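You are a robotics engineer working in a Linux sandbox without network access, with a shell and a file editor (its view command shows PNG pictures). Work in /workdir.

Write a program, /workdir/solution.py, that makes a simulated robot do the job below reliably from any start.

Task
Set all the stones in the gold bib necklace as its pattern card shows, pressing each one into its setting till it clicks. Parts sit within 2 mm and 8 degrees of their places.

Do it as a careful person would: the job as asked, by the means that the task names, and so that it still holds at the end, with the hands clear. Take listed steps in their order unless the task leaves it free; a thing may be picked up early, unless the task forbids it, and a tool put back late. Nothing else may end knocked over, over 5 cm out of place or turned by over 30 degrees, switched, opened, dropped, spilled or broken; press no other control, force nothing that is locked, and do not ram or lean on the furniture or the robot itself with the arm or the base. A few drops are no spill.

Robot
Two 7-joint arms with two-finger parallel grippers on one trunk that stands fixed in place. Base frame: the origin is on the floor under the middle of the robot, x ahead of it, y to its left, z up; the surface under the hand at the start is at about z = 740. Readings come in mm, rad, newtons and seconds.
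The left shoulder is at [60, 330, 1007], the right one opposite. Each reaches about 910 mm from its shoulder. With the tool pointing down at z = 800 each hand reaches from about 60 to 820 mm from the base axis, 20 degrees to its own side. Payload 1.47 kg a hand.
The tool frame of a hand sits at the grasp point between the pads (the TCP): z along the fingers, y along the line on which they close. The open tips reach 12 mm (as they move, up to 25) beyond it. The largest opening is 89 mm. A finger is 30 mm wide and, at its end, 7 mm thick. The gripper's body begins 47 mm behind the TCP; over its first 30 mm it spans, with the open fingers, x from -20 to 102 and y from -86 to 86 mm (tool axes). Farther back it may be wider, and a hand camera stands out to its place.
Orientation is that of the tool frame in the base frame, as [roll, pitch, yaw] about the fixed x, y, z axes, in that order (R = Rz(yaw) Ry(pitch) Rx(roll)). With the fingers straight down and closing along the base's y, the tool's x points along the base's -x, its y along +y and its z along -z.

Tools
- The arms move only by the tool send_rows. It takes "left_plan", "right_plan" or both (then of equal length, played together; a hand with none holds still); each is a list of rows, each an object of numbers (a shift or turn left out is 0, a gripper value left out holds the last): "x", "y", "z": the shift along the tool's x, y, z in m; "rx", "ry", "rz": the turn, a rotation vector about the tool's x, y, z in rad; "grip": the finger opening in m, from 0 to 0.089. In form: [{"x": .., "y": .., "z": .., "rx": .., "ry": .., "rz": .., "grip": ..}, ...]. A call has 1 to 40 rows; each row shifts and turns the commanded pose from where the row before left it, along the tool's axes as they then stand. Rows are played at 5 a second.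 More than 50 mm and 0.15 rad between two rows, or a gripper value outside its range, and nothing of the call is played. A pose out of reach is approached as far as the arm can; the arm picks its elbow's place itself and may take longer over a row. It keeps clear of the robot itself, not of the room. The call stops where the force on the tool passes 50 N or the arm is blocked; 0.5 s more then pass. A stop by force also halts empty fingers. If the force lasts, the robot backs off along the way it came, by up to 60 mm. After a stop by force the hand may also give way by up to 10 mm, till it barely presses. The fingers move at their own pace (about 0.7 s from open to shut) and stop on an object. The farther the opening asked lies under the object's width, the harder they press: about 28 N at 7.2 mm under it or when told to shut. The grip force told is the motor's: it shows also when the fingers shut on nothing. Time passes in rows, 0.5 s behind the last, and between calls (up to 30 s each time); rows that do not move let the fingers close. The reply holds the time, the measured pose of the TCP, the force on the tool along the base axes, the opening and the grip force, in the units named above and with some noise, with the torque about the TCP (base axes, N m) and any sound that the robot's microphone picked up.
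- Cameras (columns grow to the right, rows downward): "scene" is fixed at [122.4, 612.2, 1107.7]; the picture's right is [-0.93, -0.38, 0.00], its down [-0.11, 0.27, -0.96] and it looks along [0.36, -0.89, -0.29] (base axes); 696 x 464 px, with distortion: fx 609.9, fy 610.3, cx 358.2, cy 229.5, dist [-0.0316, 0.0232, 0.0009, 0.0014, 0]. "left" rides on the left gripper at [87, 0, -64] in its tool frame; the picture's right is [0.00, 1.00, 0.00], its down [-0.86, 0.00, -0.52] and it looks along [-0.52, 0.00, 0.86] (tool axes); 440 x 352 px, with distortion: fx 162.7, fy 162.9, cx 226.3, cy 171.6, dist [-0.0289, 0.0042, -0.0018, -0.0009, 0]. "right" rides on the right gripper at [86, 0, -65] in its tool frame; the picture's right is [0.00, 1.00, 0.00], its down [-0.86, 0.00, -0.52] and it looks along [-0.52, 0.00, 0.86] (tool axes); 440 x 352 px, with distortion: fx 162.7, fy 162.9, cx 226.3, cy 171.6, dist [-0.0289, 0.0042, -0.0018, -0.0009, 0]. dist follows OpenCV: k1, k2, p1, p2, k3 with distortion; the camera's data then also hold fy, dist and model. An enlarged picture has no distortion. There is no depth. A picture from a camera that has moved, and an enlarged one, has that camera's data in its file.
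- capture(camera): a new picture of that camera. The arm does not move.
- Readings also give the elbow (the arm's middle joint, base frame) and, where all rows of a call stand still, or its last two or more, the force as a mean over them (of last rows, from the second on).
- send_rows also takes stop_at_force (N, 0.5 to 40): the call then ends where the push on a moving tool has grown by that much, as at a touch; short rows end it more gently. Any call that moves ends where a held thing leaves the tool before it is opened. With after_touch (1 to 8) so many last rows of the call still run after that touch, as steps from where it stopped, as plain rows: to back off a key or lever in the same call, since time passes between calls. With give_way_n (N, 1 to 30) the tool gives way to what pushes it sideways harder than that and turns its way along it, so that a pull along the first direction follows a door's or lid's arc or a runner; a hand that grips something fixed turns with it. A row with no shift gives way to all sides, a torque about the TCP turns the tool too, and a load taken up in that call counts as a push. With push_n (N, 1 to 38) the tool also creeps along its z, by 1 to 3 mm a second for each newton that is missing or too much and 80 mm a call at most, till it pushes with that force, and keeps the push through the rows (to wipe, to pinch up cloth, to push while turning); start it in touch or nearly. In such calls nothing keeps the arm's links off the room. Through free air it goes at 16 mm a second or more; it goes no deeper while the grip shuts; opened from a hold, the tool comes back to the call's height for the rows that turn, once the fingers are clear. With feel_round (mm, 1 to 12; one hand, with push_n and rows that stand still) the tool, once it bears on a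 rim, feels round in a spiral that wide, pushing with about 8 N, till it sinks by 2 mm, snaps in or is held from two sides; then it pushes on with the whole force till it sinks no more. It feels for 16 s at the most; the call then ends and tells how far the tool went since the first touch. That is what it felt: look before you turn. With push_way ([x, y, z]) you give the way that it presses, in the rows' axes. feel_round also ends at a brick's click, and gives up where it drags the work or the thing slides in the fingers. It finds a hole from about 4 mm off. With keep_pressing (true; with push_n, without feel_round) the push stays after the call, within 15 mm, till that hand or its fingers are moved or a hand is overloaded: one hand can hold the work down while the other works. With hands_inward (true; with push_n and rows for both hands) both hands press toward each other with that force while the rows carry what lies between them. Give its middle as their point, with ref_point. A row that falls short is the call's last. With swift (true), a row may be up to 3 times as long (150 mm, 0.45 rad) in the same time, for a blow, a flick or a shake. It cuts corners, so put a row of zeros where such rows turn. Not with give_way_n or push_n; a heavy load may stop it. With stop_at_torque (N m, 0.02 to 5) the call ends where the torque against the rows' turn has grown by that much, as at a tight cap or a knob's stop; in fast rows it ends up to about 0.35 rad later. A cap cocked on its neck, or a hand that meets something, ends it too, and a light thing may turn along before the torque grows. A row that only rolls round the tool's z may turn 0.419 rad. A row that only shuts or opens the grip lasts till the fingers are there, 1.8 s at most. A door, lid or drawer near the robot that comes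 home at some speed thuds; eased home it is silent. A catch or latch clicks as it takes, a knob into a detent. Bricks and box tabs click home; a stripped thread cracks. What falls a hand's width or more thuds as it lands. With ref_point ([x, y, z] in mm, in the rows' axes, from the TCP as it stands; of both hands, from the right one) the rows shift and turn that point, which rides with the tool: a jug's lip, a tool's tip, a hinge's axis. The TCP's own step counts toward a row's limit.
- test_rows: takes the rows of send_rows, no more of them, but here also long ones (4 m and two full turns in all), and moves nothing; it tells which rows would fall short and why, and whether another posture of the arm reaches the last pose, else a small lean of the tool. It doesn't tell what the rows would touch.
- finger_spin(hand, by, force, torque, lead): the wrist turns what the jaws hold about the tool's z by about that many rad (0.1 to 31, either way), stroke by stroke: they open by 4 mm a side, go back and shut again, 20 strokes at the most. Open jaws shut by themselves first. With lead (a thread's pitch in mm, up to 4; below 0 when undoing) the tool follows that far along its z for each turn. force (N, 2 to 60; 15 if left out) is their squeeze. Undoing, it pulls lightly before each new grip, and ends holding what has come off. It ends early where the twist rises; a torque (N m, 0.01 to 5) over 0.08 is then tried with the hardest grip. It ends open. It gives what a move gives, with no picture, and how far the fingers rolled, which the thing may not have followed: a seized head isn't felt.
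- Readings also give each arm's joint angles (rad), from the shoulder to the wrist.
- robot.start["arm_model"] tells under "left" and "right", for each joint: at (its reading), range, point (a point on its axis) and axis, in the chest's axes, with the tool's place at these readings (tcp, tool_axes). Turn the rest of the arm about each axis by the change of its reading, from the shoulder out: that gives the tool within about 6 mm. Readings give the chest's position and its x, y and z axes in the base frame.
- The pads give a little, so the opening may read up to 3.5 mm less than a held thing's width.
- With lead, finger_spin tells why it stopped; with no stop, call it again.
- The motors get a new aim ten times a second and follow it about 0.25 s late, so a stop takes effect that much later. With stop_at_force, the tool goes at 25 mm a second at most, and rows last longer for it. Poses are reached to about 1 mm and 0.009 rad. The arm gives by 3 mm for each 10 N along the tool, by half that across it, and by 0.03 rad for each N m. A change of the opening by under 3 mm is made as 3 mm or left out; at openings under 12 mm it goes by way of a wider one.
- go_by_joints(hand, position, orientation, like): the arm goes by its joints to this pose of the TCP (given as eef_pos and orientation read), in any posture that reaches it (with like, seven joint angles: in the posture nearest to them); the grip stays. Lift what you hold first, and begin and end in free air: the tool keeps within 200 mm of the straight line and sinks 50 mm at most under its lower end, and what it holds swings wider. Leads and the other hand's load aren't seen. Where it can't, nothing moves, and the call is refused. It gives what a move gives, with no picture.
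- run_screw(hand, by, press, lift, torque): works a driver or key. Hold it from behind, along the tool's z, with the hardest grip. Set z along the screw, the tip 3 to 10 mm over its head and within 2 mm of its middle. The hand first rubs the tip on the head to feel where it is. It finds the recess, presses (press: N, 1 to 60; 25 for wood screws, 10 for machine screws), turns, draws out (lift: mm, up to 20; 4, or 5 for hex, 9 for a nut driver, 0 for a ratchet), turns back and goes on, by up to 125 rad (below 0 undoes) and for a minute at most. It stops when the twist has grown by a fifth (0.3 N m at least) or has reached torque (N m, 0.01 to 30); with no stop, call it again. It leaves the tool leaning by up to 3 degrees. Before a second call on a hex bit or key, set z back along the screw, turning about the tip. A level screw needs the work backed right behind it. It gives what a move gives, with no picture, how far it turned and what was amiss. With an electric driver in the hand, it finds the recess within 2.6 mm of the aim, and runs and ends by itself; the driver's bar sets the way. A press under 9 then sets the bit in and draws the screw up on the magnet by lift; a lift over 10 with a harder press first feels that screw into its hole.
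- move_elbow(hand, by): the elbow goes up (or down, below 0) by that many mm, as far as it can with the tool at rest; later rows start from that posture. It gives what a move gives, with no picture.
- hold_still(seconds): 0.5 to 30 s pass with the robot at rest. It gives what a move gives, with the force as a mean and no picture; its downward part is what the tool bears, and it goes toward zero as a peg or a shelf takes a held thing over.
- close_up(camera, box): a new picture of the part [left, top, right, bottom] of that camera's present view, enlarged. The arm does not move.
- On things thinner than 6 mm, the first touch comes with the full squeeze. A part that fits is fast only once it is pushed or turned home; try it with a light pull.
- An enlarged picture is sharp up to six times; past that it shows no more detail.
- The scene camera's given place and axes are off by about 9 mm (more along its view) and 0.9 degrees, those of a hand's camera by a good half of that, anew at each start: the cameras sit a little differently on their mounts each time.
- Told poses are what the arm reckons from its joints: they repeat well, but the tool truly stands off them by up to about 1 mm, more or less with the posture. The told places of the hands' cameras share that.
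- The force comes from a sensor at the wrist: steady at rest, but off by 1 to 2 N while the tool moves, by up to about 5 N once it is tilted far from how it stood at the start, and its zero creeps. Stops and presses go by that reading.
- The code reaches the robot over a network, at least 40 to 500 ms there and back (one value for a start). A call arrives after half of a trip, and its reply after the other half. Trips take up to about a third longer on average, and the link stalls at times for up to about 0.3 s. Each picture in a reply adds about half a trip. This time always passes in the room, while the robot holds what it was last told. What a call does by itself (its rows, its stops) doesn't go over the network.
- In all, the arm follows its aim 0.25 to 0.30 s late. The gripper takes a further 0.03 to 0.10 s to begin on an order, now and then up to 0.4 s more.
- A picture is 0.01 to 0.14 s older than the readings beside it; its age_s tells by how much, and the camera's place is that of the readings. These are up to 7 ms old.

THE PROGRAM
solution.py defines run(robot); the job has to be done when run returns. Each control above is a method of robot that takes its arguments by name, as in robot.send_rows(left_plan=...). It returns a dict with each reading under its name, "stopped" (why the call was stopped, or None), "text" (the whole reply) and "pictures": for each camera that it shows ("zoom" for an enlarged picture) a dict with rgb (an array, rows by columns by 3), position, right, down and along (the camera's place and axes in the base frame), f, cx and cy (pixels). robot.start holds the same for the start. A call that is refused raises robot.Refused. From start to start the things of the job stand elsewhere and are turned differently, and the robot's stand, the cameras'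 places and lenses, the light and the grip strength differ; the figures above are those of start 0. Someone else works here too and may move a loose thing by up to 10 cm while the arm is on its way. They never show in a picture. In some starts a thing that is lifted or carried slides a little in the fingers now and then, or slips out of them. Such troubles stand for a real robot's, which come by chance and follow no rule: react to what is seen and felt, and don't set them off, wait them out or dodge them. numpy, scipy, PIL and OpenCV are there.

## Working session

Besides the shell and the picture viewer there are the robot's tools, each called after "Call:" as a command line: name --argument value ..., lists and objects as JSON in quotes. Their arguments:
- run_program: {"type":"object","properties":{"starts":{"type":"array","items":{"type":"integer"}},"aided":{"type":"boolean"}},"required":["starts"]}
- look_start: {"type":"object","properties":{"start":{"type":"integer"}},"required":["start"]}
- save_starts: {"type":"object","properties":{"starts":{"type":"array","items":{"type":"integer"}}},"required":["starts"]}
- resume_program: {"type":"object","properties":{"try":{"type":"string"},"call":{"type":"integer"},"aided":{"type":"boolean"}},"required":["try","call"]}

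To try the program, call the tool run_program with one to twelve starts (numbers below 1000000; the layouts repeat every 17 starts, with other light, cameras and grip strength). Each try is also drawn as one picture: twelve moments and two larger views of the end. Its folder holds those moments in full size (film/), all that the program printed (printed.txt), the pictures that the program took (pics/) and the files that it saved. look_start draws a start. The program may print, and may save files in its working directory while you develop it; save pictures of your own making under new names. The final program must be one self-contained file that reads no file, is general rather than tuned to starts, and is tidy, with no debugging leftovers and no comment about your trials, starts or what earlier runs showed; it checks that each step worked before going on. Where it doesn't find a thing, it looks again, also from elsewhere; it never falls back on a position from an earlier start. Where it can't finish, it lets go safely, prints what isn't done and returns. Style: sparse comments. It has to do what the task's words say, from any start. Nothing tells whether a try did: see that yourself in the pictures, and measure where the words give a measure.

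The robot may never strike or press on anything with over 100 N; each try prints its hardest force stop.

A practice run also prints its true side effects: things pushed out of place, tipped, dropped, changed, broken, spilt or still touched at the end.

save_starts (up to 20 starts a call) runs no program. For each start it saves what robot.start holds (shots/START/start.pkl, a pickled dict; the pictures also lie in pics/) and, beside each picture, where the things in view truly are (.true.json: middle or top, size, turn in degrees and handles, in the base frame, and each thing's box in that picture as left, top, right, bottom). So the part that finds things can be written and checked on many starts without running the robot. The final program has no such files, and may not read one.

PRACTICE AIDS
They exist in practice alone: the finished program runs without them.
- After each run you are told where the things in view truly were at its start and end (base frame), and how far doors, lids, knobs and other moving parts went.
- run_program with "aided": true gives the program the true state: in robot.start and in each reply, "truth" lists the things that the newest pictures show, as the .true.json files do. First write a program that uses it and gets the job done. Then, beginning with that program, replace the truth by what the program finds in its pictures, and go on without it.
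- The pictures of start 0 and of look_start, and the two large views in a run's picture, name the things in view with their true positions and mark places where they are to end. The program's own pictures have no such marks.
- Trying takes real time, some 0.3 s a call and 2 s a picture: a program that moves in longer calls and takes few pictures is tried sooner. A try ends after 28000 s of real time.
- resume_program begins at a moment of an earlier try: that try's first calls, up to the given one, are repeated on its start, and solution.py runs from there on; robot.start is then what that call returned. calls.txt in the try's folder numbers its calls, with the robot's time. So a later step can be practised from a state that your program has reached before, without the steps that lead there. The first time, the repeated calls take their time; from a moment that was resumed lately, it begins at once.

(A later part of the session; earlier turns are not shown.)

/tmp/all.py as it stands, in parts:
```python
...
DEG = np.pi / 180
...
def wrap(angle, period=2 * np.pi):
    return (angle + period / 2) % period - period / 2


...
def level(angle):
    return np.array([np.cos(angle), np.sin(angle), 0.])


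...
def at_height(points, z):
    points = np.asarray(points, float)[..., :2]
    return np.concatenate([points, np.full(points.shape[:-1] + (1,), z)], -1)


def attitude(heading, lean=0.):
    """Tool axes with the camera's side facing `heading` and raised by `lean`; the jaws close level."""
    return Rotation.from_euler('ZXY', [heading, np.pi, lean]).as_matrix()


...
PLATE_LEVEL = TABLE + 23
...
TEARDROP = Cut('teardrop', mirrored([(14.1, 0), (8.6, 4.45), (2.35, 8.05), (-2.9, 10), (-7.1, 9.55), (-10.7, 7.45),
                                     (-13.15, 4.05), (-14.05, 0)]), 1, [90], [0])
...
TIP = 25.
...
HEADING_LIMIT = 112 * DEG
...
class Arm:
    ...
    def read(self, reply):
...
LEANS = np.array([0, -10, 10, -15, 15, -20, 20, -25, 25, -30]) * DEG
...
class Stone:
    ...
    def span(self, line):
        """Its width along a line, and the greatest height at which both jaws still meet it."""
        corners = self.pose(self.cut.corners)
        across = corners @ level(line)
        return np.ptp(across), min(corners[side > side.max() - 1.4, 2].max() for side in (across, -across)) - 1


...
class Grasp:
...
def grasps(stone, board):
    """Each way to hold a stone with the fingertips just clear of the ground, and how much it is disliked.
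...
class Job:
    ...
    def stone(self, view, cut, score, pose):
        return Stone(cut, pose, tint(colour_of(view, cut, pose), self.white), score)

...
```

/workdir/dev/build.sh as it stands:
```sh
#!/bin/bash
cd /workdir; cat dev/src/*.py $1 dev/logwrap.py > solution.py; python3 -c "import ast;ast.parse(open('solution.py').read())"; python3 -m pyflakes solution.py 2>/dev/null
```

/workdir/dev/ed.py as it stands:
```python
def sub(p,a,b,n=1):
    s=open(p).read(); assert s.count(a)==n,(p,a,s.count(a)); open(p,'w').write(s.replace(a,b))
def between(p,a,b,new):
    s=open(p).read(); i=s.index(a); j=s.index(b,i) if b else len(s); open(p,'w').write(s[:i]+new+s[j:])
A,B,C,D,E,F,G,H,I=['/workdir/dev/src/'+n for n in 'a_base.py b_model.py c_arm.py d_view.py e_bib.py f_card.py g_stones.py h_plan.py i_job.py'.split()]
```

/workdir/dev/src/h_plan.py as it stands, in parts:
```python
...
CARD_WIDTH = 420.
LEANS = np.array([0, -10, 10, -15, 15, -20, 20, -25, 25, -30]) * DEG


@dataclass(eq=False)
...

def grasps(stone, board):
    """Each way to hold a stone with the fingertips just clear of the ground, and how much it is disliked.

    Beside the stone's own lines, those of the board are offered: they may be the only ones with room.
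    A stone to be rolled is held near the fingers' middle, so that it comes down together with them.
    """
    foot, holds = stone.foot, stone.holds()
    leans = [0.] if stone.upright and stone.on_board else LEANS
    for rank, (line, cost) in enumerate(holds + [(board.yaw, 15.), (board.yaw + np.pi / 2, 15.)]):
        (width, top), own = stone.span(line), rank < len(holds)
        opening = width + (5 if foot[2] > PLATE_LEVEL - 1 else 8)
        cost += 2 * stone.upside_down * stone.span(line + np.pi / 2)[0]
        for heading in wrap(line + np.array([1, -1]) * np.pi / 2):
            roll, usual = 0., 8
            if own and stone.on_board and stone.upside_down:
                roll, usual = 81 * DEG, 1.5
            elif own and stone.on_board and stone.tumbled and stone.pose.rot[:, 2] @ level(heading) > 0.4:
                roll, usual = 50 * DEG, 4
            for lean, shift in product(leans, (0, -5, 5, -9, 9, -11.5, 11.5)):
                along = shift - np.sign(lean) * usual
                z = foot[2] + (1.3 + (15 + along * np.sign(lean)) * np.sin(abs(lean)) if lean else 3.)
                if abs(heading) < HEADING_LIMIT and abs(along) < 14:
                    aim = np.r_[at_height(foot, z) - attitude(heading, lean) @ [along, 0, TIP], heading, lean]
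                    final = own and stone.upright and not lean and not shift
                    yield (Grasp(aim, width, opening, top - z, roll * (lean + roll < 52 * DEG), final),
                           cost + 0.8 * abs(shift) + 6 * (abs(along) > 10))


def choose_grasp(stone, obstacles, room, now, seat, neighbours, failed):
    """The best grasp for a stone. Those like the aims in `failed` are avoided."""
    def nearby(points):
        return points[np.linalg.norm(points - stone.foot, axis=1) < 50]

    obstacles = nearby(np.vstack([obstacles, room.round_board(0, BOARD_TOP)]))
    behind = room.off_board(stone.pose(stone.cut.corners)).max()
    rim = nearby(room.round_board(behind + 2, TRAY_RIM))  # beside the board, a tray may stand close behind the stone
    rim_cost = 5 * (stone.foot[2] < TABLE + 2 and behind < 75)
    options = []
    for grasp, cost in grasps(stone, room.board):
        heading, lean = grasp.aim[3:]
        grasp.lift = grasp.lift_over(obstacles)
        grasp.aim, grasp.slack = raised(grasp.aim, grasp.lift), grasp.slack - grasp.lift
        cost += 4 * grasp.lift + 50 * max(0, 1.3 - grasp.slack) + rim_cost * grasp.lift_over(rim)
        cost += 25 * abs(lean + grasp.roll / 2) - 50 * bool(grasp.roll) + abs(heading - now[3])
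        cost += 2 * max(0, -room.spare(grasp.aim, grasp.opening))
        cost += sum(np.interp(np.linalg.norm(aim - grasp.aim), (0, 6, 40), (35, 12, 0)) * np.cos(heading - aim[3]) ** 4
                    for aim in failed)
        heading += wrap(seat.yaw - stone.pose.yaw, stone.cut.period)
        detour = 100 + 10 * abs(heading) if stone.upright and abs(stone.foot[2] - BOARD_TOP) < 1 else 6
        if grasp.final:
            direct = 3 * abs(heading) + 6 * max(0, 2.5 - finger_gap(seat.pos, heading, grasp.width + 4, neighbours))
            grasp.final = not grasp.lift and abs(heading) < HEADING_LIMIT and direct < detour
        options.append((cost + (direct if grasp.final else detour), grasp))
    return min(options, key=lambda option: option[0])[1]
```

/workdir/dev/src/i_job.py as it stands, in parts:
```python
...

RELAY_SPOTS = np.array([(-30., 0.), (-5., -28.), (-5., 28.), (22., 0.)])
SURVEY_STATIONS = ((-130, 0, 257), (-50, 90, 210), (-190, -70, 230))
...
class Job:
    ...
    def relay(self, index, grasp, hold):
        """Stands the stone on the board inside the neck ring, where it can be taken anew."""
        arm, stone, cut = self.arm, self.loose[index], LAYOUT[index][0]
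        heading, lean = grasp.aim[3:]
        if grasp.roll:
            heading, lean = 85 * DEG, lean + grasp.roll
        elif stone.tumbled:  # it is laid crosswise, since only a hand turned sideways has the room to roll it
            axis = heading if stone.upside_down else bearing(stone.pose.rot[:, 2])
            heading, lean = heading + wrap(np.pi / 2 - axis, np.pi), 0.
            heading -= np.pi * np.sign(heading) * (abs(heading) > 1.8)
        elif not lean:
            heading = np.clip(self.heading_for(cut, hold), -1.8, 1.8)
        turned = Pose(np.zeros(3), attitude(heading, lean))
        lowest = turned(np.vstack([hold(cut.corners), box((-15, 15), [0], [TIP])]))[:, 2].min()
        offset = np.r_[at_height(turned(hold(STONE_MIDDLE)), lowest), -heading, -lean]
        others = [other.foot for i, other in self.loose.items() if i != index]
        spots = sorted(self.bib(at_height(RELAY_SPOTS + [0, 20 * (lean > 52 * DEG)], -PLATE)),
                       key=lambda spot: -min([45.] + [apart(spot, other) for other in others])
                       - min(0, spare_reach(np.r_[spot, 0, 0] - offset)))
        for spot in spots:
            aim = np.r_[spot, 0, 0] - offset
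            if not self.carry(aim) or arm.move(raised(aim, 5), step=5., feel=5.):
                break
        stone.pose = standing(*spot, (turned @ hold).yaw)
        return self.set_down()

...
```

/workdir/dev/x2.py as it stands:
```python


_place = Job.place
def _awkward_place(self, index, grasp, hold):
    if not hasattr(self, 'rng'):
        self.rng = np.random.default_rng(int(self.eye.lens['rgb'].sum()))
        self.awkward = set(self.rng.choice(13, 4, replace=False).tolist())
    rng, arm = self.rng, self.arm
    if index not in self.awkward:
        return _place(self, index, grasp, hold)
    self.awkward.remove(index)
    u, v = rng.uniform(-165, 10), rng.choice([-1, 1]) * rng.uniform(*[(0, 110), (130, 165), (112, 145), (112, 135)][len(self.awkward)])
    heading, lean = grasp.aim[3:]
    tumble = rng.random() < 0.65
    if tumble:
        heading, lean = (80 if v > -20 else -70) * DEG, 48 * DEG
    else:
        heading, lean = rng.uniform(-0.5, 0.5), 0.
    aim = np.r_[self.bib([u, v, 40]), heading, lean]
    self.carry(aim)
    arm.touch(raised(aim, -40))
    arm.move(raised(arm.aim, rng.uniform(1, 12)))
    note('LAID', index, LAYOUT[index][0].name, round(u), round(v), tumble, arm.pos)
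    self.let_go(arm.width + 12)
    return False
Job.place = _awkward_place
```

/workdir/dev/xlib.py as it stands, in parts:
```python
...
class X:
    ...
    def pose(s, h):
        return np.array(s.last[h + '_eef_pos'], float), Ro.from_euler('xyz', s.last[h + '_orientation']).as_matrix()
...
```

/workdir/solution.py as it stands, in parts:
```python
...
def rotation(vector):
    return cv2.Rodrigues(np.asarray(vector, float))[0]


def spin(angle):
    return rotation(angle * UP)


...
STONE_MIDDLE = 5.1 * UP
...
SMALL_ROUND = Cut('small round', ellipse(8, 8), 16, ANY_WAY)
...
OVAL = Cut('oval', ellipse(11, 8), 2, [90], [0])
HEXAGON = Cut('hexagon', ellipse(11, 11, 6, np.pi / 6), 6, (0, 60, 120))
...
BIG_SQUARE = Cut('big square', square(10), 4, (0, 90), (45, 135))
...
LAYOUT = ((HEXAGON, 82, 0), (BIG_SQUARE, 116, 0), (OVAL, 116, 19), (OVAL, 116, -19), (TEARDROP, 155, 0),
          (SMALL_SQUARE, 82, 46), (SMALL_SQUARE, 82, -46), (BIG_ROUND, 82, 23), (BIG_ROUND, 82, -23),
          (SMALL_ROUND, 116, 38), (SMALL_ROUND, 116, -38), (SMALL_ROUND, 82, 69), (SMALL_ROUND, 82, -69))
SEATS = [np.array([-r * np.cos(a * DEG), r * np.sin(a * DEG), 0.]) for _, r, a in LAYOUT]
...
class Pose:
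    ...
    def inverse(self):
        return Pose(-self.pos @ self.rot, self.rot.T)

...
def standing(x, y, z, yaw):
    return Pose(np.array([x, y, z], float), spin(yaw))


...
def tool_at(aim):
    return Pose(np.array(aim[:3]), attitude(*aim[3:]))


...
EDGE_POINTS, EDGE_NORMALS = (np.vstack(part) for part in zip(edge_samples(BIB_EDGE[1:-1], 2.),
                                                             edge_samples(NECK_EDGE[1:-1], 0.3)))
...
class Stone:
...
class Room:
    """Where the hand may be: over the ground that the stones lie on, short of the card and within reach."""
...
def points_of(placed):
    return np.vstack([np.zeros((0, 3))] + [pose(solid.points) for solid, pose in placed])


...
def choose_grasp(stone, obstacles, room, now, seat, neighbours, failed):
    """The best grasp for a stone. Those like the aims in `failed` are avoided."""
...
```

```bash
cd /workdir; cp -r dev/src dev/src_v16; cat > /tmp/e.py <<'EOF'
exec(open('/workdir/dev/ed.py').read())
between(H,'def grasps(stone, board):','def choose_grasp','''def grasps(stone, board):
    """Each way to hold a stone with the fingertips just clear of the ground, and how much it is disliked.

    Beside the stone's own lines, those of the board are offered: they may be the only ones with room.
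    A stone to be rolled is held near the fingers' middle, so that it comes down together with them.
    """
    foot, holds = stone.foot, stone.holds()
    leans = [0.] if stone.upright and stone.on_board else LEANS
    for rank, (line, cost) in enumerate(holds + [(board.yaw, 15.), (board.yaw + np.pi / 2, 15.)]):
        (width, top), own = stone.span(line), rank < len(holds)
        opening = width + (5 if foot[2] > PLATE_LEVEL - 1 else 8)
        for heading, lean, shift in product(wrap(line + np.array([1, -1]) * np.pi / 2), leans, SHIFTS):
            facing, roll, usual, clear, dislike = level(heading) @ stone.pose.rot, 0., 8, 1.3, cost + 0.8 * abs(shift)
            if own and stone.on_board and stone.upside_down and lean < -28 * DEG and not shift:
                roll, usual, clear = 88 * DEG, np.clip(stone.span(heading)[0] / 2 - 11.5, -1, 2), 0.8
                dislike += 12 * (stone.cut is TEARDROP and facing[0] > 0)  # from its round end it falls back
            elif own and stone.on_board and stone.tumbled and not stone.upside_down and facing[2] > 0.4 and lean <= 0:
                roll, usual = 50 * DEG, 4
            along = shift - np.sign(lean) * usual
            z = foot[2] + (clear + (15 + along * np.sign(lean)) * np.sin(abs(lean)) if lean else 3.)
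            if abs(heading) < HEADING_LIMIT and abs(along) < 14:
                aim = np.r_[at_height(foot, z) - attitude(heading, lean) @ [along, 0, TIP], heading, lean]
                final = own and stone.upright and not lean and not shift
                yield Grasp(aim, width, opening, top - z, roll, final), dislike + 6 * (abs(along) > 10)


''')
sub(H,"LEANS = np.array([0, -10, 10, -15, 15, -20, 20, -25, 25, -30]) * DEG\n","LEANS = np.array([0, -10, 10, -15, 15, -20, 20, -25, 25, -30]) * DEG\nSHIFTS = (0, -5, 5, -9, 9, -11.5, 11.5)\n")
sub(I,"[0, 20 * (lean > 52 * DEG)]","[0, 10 * (lean > 52 * DEG)]")
sub(I,"[(-30., 0.), (-5., -28.), (-5., 28.), (22., 0.)]","[(-30., 0.), (22., 0.), (-5., 28.), (-5., -28.)]")
EOF
python3 /tmp/e.py; cat dev/off.py; cat dev/t10.py | head -40; (OMP_NUM_THREADS=1 python3 dev/fake.py > /tmp/f0.txt 2>&1 & OMP_NUM_THREADS=1 T=1 timeout 550 python3 dev/fake.py > /tmp/f1.txt 2>&1; wait); cat /tmp/f0.txt /tmp/f1.txt
```

```text
"""Offline helpers: load the sources and logged pictures."""
import sys,glob,pickle,numpy as np,cv2,time
np.set_printoptions(suppress=True,precision=3,linewidth=170)
exec(compile(''.join(open(f).read() for f in sorted(glob.glob('/workdir/dev/src/*.py'))),'/tmp/all.py','exec'))
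open('/tmp/all.py','w').write(''.join(open(f).read() for f in sorted(glob.glob('/workdir/dev/src/*.py'))))
def loadlog(path):
    L=pickle.load(open(path,'rb'))
    for n,kw,o in L:
        for p in o.get('pictures',{}).values():
            if 'png' in p: p['rgb']=cv2.imdecode(p.pop('png'),1)
    return L
class Fake:
    def __init__(s,L): s.start=L[0][2]
    def capture(s,**k): return s.o
    close_up=capture
def views(path):
    L=loadlog(path); r=Fake(L); arm=Arm(r); eye=Eye(r,arm); out=[]
    for i,(n,kw,o) in enumerate(L[1:],1):
        if 'right_eef_pos' in o: arm.read(o)
        elif kw.get('camera')=='right':
            r.o=o; v=eye.look(arm.pos[None] if 'box' in kw else None); v.tag=n.split(':')[1]; v.zoom='box' in kw; v.truth=o.get('truth'); v.call=i; v.width=arm.width; out.append(v)
    return eye,out
def save(name,ims,cols=4,scale=1):
    h=max(i.shape[0] for i in ims); w=max(i.shape[1] for i in ims)
    M=np.zeros((h*((len(ims)+cols-1)//cols),w*cols,3),np.uint8)
    for k,i in enumerate(ims):
        if i.ndim==2: i=np.dstack([i]*3)
        M[k//cols*h:k//cols*h+i.shape[0],k%cols*w:k%cols*w+i.shape[1]]=i
    if scale!=1: M=cv2.resize(M,None,fx=scale,fy=scale,interpolation=cv2.INTER_AREA)
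    cv2.imwrite(name,M[...,::-1])
def dots(im,px,c=(0,255,0),r=0):
    for p in px: cv2.circle(im,tuple((p*16).round().astype(int).clip(-99999,99999).tolist()),r*16,c,-1,shift=4)
    return im
EXP=sorted(glob.glob('/workdir/runs/00[89]_*/log.pkl'))
CUTS=[SMALL_ROUND,BIG_ROUND,OVAL,HEXAGON,SMALL_SQUARE,BIG_SQUARE,TEARDROP]
def cutof(t):
    n=t['name'].split()[0]; big=t['size'][0]>17
    return {'round':BIG_ROUND if big else SMALL_ROUND,'square':BIG_SQUARE if big else SMALL_SQUARE,'oval':OVAL,'hexagon':HEXAGON,'teardrop':TEARDROP}[n]
def prep(f):
    eye,V=views(f)
    A=np.concatenate([np.c_[v.tool.rot,np.eye(3)] for v in V]); O=np.array([v.told.pos-v.tool(CAMERA_AT) for v in V])
    b=np.linalg.lstsq(A,O.ravel(),rcond=None)[0][3:]
    x=pickle.load(open(f[:-7]+'cal.pkl','rb')); T={}
    for v in V:
        v.told.pos-=b; v.remount(x[:6])
        for t in v.truth or []:
            if t['name'].endswith(' stone'): T[tuple(t['centre'])]=t
    return V,list(T.values()),standing(*x[6:8],763,x[8])
def drawfit(v,cut,pose,c=(0,255,0),im=None):
    im=v.rgb.copy() if im is None else im
    return dots(im,v.project(pose(Edges(v).wire(cut,pose)[0])),c)
def noted(run):
    """Notes of a run with their views."""
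    L=loadlog(run+'/log.pkl'); N=pickle.load(open(run+'/notes.pkl','rb')); out=[]
    for n in N:
        if n['cam'] is None: continue
        o=L[n['call']][2]; p=list(o['pictures'].values())[0]; v=View(p,Pose(*n['cam'][:2]),np.zeros(6)); v.tool=Pose(*n['cam'][2:])
        w=[x[2]['right_gripper_width'] for x in L[:n['call']] if 'right_gripper_width' in x[2]][-1]
        v.free=1-v.mask(*(v.tool(part) for part in finger_shapes(w))); v.width=w
        v.cut=[c for c in CUTS if c.name==n['cut']][0]; v.fit=Pose(*n['pose']); v.a=n['a']; v.call=n['call']; out.append(v)
    return L,out
def placings(run):
    """In-hand views with the bib pose then believed, the seat, the tracking view and what followed."""
    L,V=noted(run); N=pickle.load(open(run+'/notes.pkl','rb')); V={v.call:v for v in V}; out=[]; idx=None; done=[]
    for k,n in enumerate(N):
        a=n['a']
        if a[0]=='calibrated': bib=standing(*a[1],a[2]); mount=a[3]; offset=a[5]
        if a[0]=='inspect': idx=a[1]
        if a[0]=='pressed' and a[2]: done.append(a[1])
        if a[0]=='track':
            before=bib; agree=a[3]; tc=n['call']
            if a[3]>100:
                yaw=bib.yaw+a[2]; bib=Pose(bib(BIB_MIDDLE)+a[1]-spin(yaw)@BIB_MIDDLE,spin(yaw))
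        if a[0]=='in hand':
            v=V[n['call']]; v.bib=bib; v.before=before; v.agree=agree; v.index=idx; v.done=list(done); v.mount=mount; v.run=run[-11:]
            p=L[tc][2]['pictures']['zoom']; told=told_pose(p); told.pos-=offset
            v.track=View(p,told,mount); v.track.free=1-v.track.mask(*(v.tool(part) for part in finger_shapes(v.width)))
            nx=[m for m in N[k:] if m['a'][0]=='lowered']; v.lowered=nx[0]['a'] if nx else None
            nx=[m for m in N[k:] if m['a'][0]=='inspect']; v.after=V[nx[0]['call']] if nx else None
            if agree>60 and v.a[1]>0.3: out.append(v)
    return out
def unplain(o):
    if isinstance(o,tuple) and o and isinstance(o[0],str):
        if o[0]=='P': return Pose(*o[1:])
        if o[0]=='C': return [c for c in CUTS if c.name==o[1]][0]
        if o[0]=='V':
            v=View.__new__(View); v.__dict__.update({k:unplain(x) for k,x in o[1].items()}); return v
    return o
def plain(o):
    if isinstance(o,Pose): return ('P',o.pos,o.rot)
    if isinstance(o,Cut): return ('C',o.name)
    if isinstance(o,View): return ('V',{k:plain(x) for k,x in o.__dict__.items()})
    return o
def loadviews(f): return [unplain(o) for o in pickle.load(open(f,'rb'))]
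exec(open('dev/off.py').read())
import multiprocessing as mp
V=loadviews('dev/tumble.pkl')
def one(k):
    v=V[k]; foot=v.start; reach=12 if v.focus[0]/np.linalg.norm(v.pose.pos-foot)>4 else 6; t=time.process_time()
    s,p=Edges(v).find_stone(v.cut,[foot],reach,float(sys.argv[1])); l=v.label; ti,b=p.tilt/DEG,bearing(p.rot[:,2])/DEG
    ok= s<0.28 if l=='none' else (ti<1 if l[0]==0 else ti>165 if l[0]==180 else abs(ti-l[0])<25 and abs((b-l[1]+180)%360-180)<25)
    if not ok or (l!='none' and s<0.33): print(ok,v.run,v.call,v.cut.name,l,round(s,2),round(ti),round(b))
    return ok,time.process_time()-t
with mp.Pool(2) as P: R=np.array(P.map(one,range(len(V))))
print(R[:,0].sum(),len(R),R[:,1].mean(),R[:,1].max())
0 [ 520 -175] wall-limit -362 elbow -324.0 -346.0 -210.0 z 1226.0 swings 20 relays 10 lifts 0 miss 0.0 J 0.22 q4 2.05 cpu 9
1 [ 720 -175] wall-limit -362 elbow -324.0 -323.0 -176.0 z 1096.0 swings 7 relays 10 lifts 0 miss 0.0 J 0.16 q4 0.99 cpu 8
2 [ 720 -175] wall-limit -362 elbow -334.0 -328.0 -135.0 z 1072.0 swings 4 relays 10 lifts 0 miss 0.0 J 0.11 q4 0.86 cpu 8
3 [ 620 -275] wall-limit -462 elbow -334.0 -354.0 -236.0 z 1216.0 swings 10 relays 10 lifts 0 miss 0.0 J 0.12 q4 1.76 cpu 8
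4 [ 720 -175] wall-limit -362 elbow -320.0 -329.0 -180.0 z 1070.0 swings 7 relays 10 lifts 0 miss 0.0 J 0.14 q4 0.79 cpu 8
5 [ 720 -175] wall-limit -362 elbow -318.0 -325.0 -171.0 z 1108.0 swings 6 relays 10 lifts 0 miss 0.0 J 0.23 q4 1.03 cpu 8
6 [ 720 -275] wall-limit -462 elbow -328.0 -394.0 -243.0 z 1136.0 swings 5 relays 10 lifts 0 miss 0.0 J 0.38 q4 1.19 cpu 8
7 [ 720 -275] wall-limit -462 elbow -334.0 -382.0 -210.0 z 1141.0 swings 7 relays 10 lifts 0 miss 0.0 J 0.28 q4 1.23 cpu 5
8 [ 620 -175] wall-limit -362 elbow -321.0 -343.0 -152.0 z 1149.0 swings 13 relays 10 lifts 0 miss 0.0 J 0.08 q4 1.35 cpu 5
9 [ 670 -225] wall-limit -412 elbow -326.0 -338.0 -148.0 z 1144.0 swings 9 relays 10 lifts 0 miss 0.0 J 0.17 q4 1.39 cpu 7
10 [ 670 -175] wall-limit -362 elbow -332.0 -336.0 -131.0 z 1126.0 swings 9 relays 10 lifts 0 miss 0.0 J 0.07 q4 1.24 cpu 7
11 [ 670 -175] wall-limit -362 elbow -333.0 -334.0 -172.0 z 1124.0 swings 7 relays 10 lifts 0 miss 0.0 J 0.19 q4 1.08 cpu 7
12 [ 720 -175] wall-limit -362 elbow -318.0 -325.0 -180.0 z 1070.0 swings 7 relays 10 lifts 0 miss 0.0 J -0.41 q4 0.83 cpu 8
13 [ 670 -225] wall-limit -412 elbow -334.0 -378.0 -147.0 z 1143.0 swings 9 relays 10 lifts 0 miss 0.0 J 0.05 q4 1.34 cpu 7
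14 [ 670 -275] wall-limit -462 elbow -327.0 -386.0 -219.0 z 1189.0 swings 10 relays 10 lifts 0 miss 0.0 J 0.31 q4 1.49 cpu 7
15 [ 520 -175] wall-limit -362 elbow -318.0 -337.0 -205.0 z 1206.0 swings 22 relays 10 lifts 0 miss 0.0 J 0.11 q4 1.92 cpu 8
16 [ 770 -225] wall-limit -412 elbow -325.0 -301.0 -141.0 z 1032.0 swings 5 relays 10 lifts 0 miss 0.0 J 0.11 q4 0.65 cpu 7
0 [ 520 -175] wall-limit -362 elbow -324.0 -348.0 -215.0 z 1228.0 swings 30 relays 17 lifts 0 miss 0.0 J 0.34 q4 2.0 cpu 11
1 [ 720 -175] wall-limit -362 elbow -324.0 -323.0 -144.0 z 1080.0 swings 12 relays 14 lifts 0 miss 0.0 J 0.16 q4 0.9 cpu 10
2 [ 720 -175] wall-limit -362 elbow -334.0 -328.0 -136.0 z 1074.0 swings 4 relays 17 lifts 0 miss 0.0 J 0.11 q4 0.86 cpu 9
3 [ 620 -275] wall-limit -462 elbow -334.0 -357.0 -163.0 z 1197.0 swings 16 relays 15 lifts 0 miss 0.0 J 0.07 q4 1.76 cpu 9
4 [ 720 -175] wall-limit -362 elbow -320.0 -331.0 -138.0 z 1063.0 swings 13 relays 16 lifts 0 miss 0.0 J 0.14 q4 0.77 cpu 9
5 [ 720 -175] wall-limit -362 elbow -318.0 -328.0 -135.0 z 1091.0 swings 11 relays 15 lifts 0 miss 0.0 J 0.11 q4 0.9 cpu 9
6 [ 720 -275] wall-limit -462 elbow -328.0 -380.0 -143.0 z 1126.0 swings 9 relays 17 lifts 0 miss 0.0 J 0.16 q4 1.19 cpu 10
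7 [ 720 -275] wall-limit -462 elbow -334.0 -372.0 -142.0 z 1118.0 swings 7 relays 15 lifts 0 miss 0.0 J 0.19 q4 1.18 cpu 8
8 [ 620 -175] wall-limit -362 elbow -321.0 -343.0 -167.0 z 1156.0 swings 11 relays 15 lifts 0 miss 0.0 J 0.13 q4 1.36 cpu 9
9 [ 670 -225] wall-limit -412 elbow -326.0 -340.0 -177.0 z 1159.0 swings 11 relays 15 lifts 0 miss 0.0 J 0.21 q4 1.41 cpu 8
10 [ 670 -175] wall-limit -362 elbow -332.0 -336.0 -127.0 z 1128.0 swings 9 relays 17 lifts 0 miss 0.0 J 0.1 q4 1.24 cpu 9
11 [ 670 -175] wall-limit -362 elbow -333.0 -333.0 -126.0 z 1114.0 swings 12 relays 16 lifts 0 miss 0.0 J 0.05 q4 1.08 cpu 8
12 [ 720 -175] wall-limit -362 elbow -318.0 -321.0 -122.0 z 1057.0 swings 12 relays 15 lifts 0 miss 0.0 J -0.41 q4 0.8 cpu 9
13 [ 670 -225] wall-limit -412 elbow -334.0 -378.0 -152.0 z 1140.0 swings 12 relays 14 lifts 0 miss 0.0 J 0.08 q4 1.34 cpu 7
14 [ 670 -275] wall-limit -462 elbow -327.0 -364.0 -152.0 z 1170.0 swings 11 relays 17 lifts 0 miss 0.0 J 0.12 q4 1.48 cpu 9
15 [ 520 -175] wall-limit -362 elbow -318.0 -342.0 -217.0 z 1206.0 swings 21 relays 17 lifts 0 miss 0.0 J 0.11 q4 1.94 cpu 9
16 [ 770 -225] wall-limit -412 elbow -325.0 -336.0 -137.0 z 1031.0 swings 5 relays 15 lifts 0 miss 0.0 J 0.11 q4 0.65 cpu 7
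```

```bash
cd /workdir; cat > dev/t19.py <<'EOF'
exec(open('dev/off.py').read())
bib=standing(670,-225,763,0); room=Room(bib,standing(830,-200,740,0)); room.right-=85; room.left+=85
obst=np.vstack([bib(EDGE_POINTS),points_of((c.setting,bib@Pose(s,np.eye(3))) for (c,*_),s in zip(LAYOUT,SEATS))])
for cut,i in ((TEARDROP,4),(OVAL,2),(SMALL_ROUND,9),(HEXAGON,0),(BIG_SQUARE,1)):
    for yaw in (0,45,90,135,180,225,270):
        rot=spin(yaw*DEG)@rotation([0,np.pi,0]); foot=bib([-30,0,-3]); pose=Pose(foot-cut.foot(Pose(np.zeros(3),rot)),rot)
        g=choose_grasp(Stone(cut,pose,0,0),obst,room,np.zeros(5),bib@Pose(SEATS[i],np.eye(3)),np.zeros((0,3)),[])
        print(cut.name,yaw,(g.aim[3:]/DEG).round(),round(g.roll/DEG),'tip',(level(g.aim[3])@rot[:,0]).round(1),'along',tool_at(g.aim).inverse()(pose(STONE_MIDDLE)).round(1),'slack',round(g.slack,1),'w',round(g.width,1))
EOF
python3 dev/t19.py; dev/build.sh dev/x2.py; wc -l solution.py
```

```text
teardrop 0 [-90. -30.] 88 tip -0.0 along [ 0.2  0.  27.1] slack 1.7 w 28.1
teardrop 45 [ 45. -30.] 88 tip -1.0 along [ 2.5  0.  25.8] slack 3.2 w 20.0
teardrop 90 [ 90. -30.] 88 tip -1.0 along [ 2.5  0.  25.8] slack 3.2 w 20.0
teardrop 135 [-45. -30.] 88 tip 1.0 along [ 2.5  0.  25.8] slack 3.2 w 20.0
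teardrop 180 [ 90. -30.] 88 tip -0.0 along [ 0.2  0.  27.1] slack 1.7 w 28.1
teardrop 225 [ 45. -30.] 88 tip 1.0 along [ 2.5  0.  25.8] slack 3.2 w 20.0
teardrop 270 [-90. -30.] 88 tip -1.0 along [ 2.5  0.  25.8] slack 3.2 w 20.0
oval 0 [-90. -30.] 88 tip -0.0 along [ 0.2  0.  27.1] slack 1.7 w 22.0
oval 45 [ 45. -30.] 88 tip -1.0 along [ 0.6  0.  26.9] slack 1.9 w 16.0
oval 90 [-90. -30.] 88 tip 1.0 along [ 0.6  0.  26.9] slack 1.9 w 16.0
oval 135 [-45. -30.] 88 tip 1.0 along [ 0.6  0.  26.9] slack 1.9 w 16.0
oval 180 [ 90. -30.] 88 tip -0.0 along [ 0.2  0.  27.1] slack 1.7 w 22.0
oval 225 [ 45. -30.] 88 tip 1.0 along [ 0.6  0.  26.9] slack 1.9 w 16.0
oval 270 [ 90. -30.] 88 tip 1.0 along [ 0.6  0.  26.9] slack 1.9 w 16.0
small round 0 [-34. -30.] 88 tip -0.8 along [ 0.2  0.  27.1] slack 1.7 w 15.7
small round 45 [-34. -30.] 88 tip -0.2 along [ 0.2  0.  27.1] slack 1.7 w 15.7
small round 90 [-34. -30.] 88 tip 0.6 along [ 0.2  0.  27.1] slack 1.7 w 15.7
small round 135 [-34. -30.] 88 tip 1.0 along [ 0.2  0.  27.1] slack 1.7 w 15.7
small round 180 [-34. -30.] 88 tip 0.8 along [ 0.2  0.  27.1] slack 1.7 w 15.7
small round 225 [-34. -30.] 88 tip 0.2 along [ 0.2  0.  27.1] slack 1.7 w 15.7
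small round 270 [-34. -30.] 88 tip -0.6 along [ 0.2  0.  27.1] slack 1.7 w 15.7
hexagon 0 [-30. -30.] 88 tip -0.9 along [ 0.6 -0.  26.9] slack 1.9 w 19.1
hexagon 45 [-45. -30.] 88 tip -0.0 along [ 0.6  0.  26.9] slack 1.9 w 19.1
hexagon 90 [-60. -30.] 88 tip 0.9 along [ 0.6  0.  26.9] slack 1.9 w 19.1
hexagon 135 [ 45. -30.] 88 tip 0.0 along [ 0.6  0.  26.9] slack 1.9 w 19.1
hexagon 180 [-30. -30.] 88 tip 0.9 along [ 0.6  0.  26.9] slack 1.9 w 19.1
hexagon 225 [-45. -30.] 88 tip 0.0 along [ 0.6  0.  26.9] slack 1.9 w 19.1
hexagon 270 [-60. -30.] 88 tip -0.9 along [ 0.6  0.  26.9] slack 1.9 w 19.1
big square 0 [-90. -30.] 88 tip -0.0 along [ 0.2  0.  27.1] slack 1.7 w 20.0
big square 45 [-45. -30.] 88 tip -0.0 along [ 0.2  0.  27.1] slack 1.7 w 20.0
big square 90 [-90. -30.] 88 tip 1.0 along [ 0.2  0.  27.1] slack 1.7 w 20.0
big square 135 [ 45. -30.] 88 tip 0.0 along [ 0.2  0.  27.1] slack 1.7 w 20.0
big square 180 [ 90. -30.] 88 tip -0.0 along [ 0.2  0.  27.1] slack 1.7 w 20.0
big square 225 [-45. -30.] 88 tip 0.0 along [ 0.2  0.  27.1] slack 1.7 w 20.0
big square 270 [ 90. -30.] 88 tip 1.0 along [ 0.2  0.  27.1] slack 1.7 w 20.0
1500 solution.py
```

```bash
cd /workdir; cat > /tmp/e.py <<'EOF'
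exec(open('/workdir/dev/ed.py').read())
sub(H,"if own and stone.on_board and stone.upside_down and lean < -28 * DEG and not shift:","if stone.on_board and stone.upside_down and lean < -28 * DEG and not dislike:")
EOF
python3 /tmp/e.py; python3 dev/t19.py | head -14;  OMP_NUM_THREADS=1 T=1 timeout 550 python3 dev/fake.py 0 6 12 16; sed -i 's/self.awkward = set(self.rng.choice(13, 4, replace=False).tolist())/self.awkward = set(self.rng.choice([0,1,2,3,5,6,7,8,9,10,11,12], 3, replace=False).tolist()) | {4}/' dev/x2.py; dev/build.sh dev/x2.py; wc -l solution.py
```

```text
teardrop 0 [0. 0.] 0 tip -1.0 along [ 0.   0.  21.6] slack 7.5 w 20.0
teardrop 45 [ 45. -30.] 88 tip -1.0 along [ 2.5  0.  25.8] slack 3.2 w 20.0
teardrop 90 [ 90. -30.] 88 tip -1.0 along [ 2.5  0.  25.8] slack 3.2 w 20.0
teardrop 135 [-45. -30.] 88 tip 1.0 along [ 2.5  0.  25.8] slack 3.2 w 20.0
teardrop 180 [0. 0.] 0 tip 1.0 along [ 0.   0.  21.6] slack 7.5 w 20.0
teardrop 225 [ 45. -30.] 88 tip 1.0 along [ 2.5  0.  25.8] slack 3.2 w 20.0
teardrop 270 [-90. -30.] 88 tip -1.0 along [ 2.5  0.  25.8] slack 3.2 w 20.0
oval 0 [0. 0.] 0 tip -1.0 along [ 0.   0.  21.6] slack 7.5 w 16.0
oval 45 [ 45. -30.] 88 tip -1.0 along [ 0.6  0.  26.9] slack 1.9 w 16.0
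oval 90 [-90. -30.] 88 tip 1.0 along [ 0.6  0.  26.9] slack 1.9 w 16.0
oval 135 [-45. -30.] 88 tip 1.0 along [ 0.6  0.  26.9] slack 1.9 w 16.0
oval 180 [0. 0.] 0 tip 1.0 along [ 0.   0.  21.6] slack 7.5 w 16.0
oval 225 [ 45. -30.] 88 tip 1.0 along [ 0.6  0.  26.9] slack 1.9 w 16.0
oval 270 [ 90. -30.] 88 tip 1.0 along [ 0.6  0.  26.9] slack 1.9 w 16.0
0 [ 520 -175] wall-limit -362 elbow -324.0 -348.0 -215.0 z 1228.0 swings 30 relays 17 lifts 0 miss 0.0 J 0.34 q4 2.0 cpu 11
6 [ 720 -275] wall-limit -462 elbow -328.0 -380.0 -143.0 z 1126.0 swings 9 relays 17 lifts 0 miss 0.0 J 0.16 q4 1.19 cpu 9
12 [ 720 -175] wall-limit -362 elbow -318.0 -321.0 -122.0 z 1057.0 swings 12 relays 15 lifts 0 miss 0.0 J -0.41 q4 0.8 cpu 9
16 [ 770 -225] wall-limit -412 elbow -325.0 -336.0 -137.0 z 1031.0 swings 5 relays 15 lifts 0 miss 0.0 J 0.11 q4 0.65 cpu 10
1500 solution.py
```

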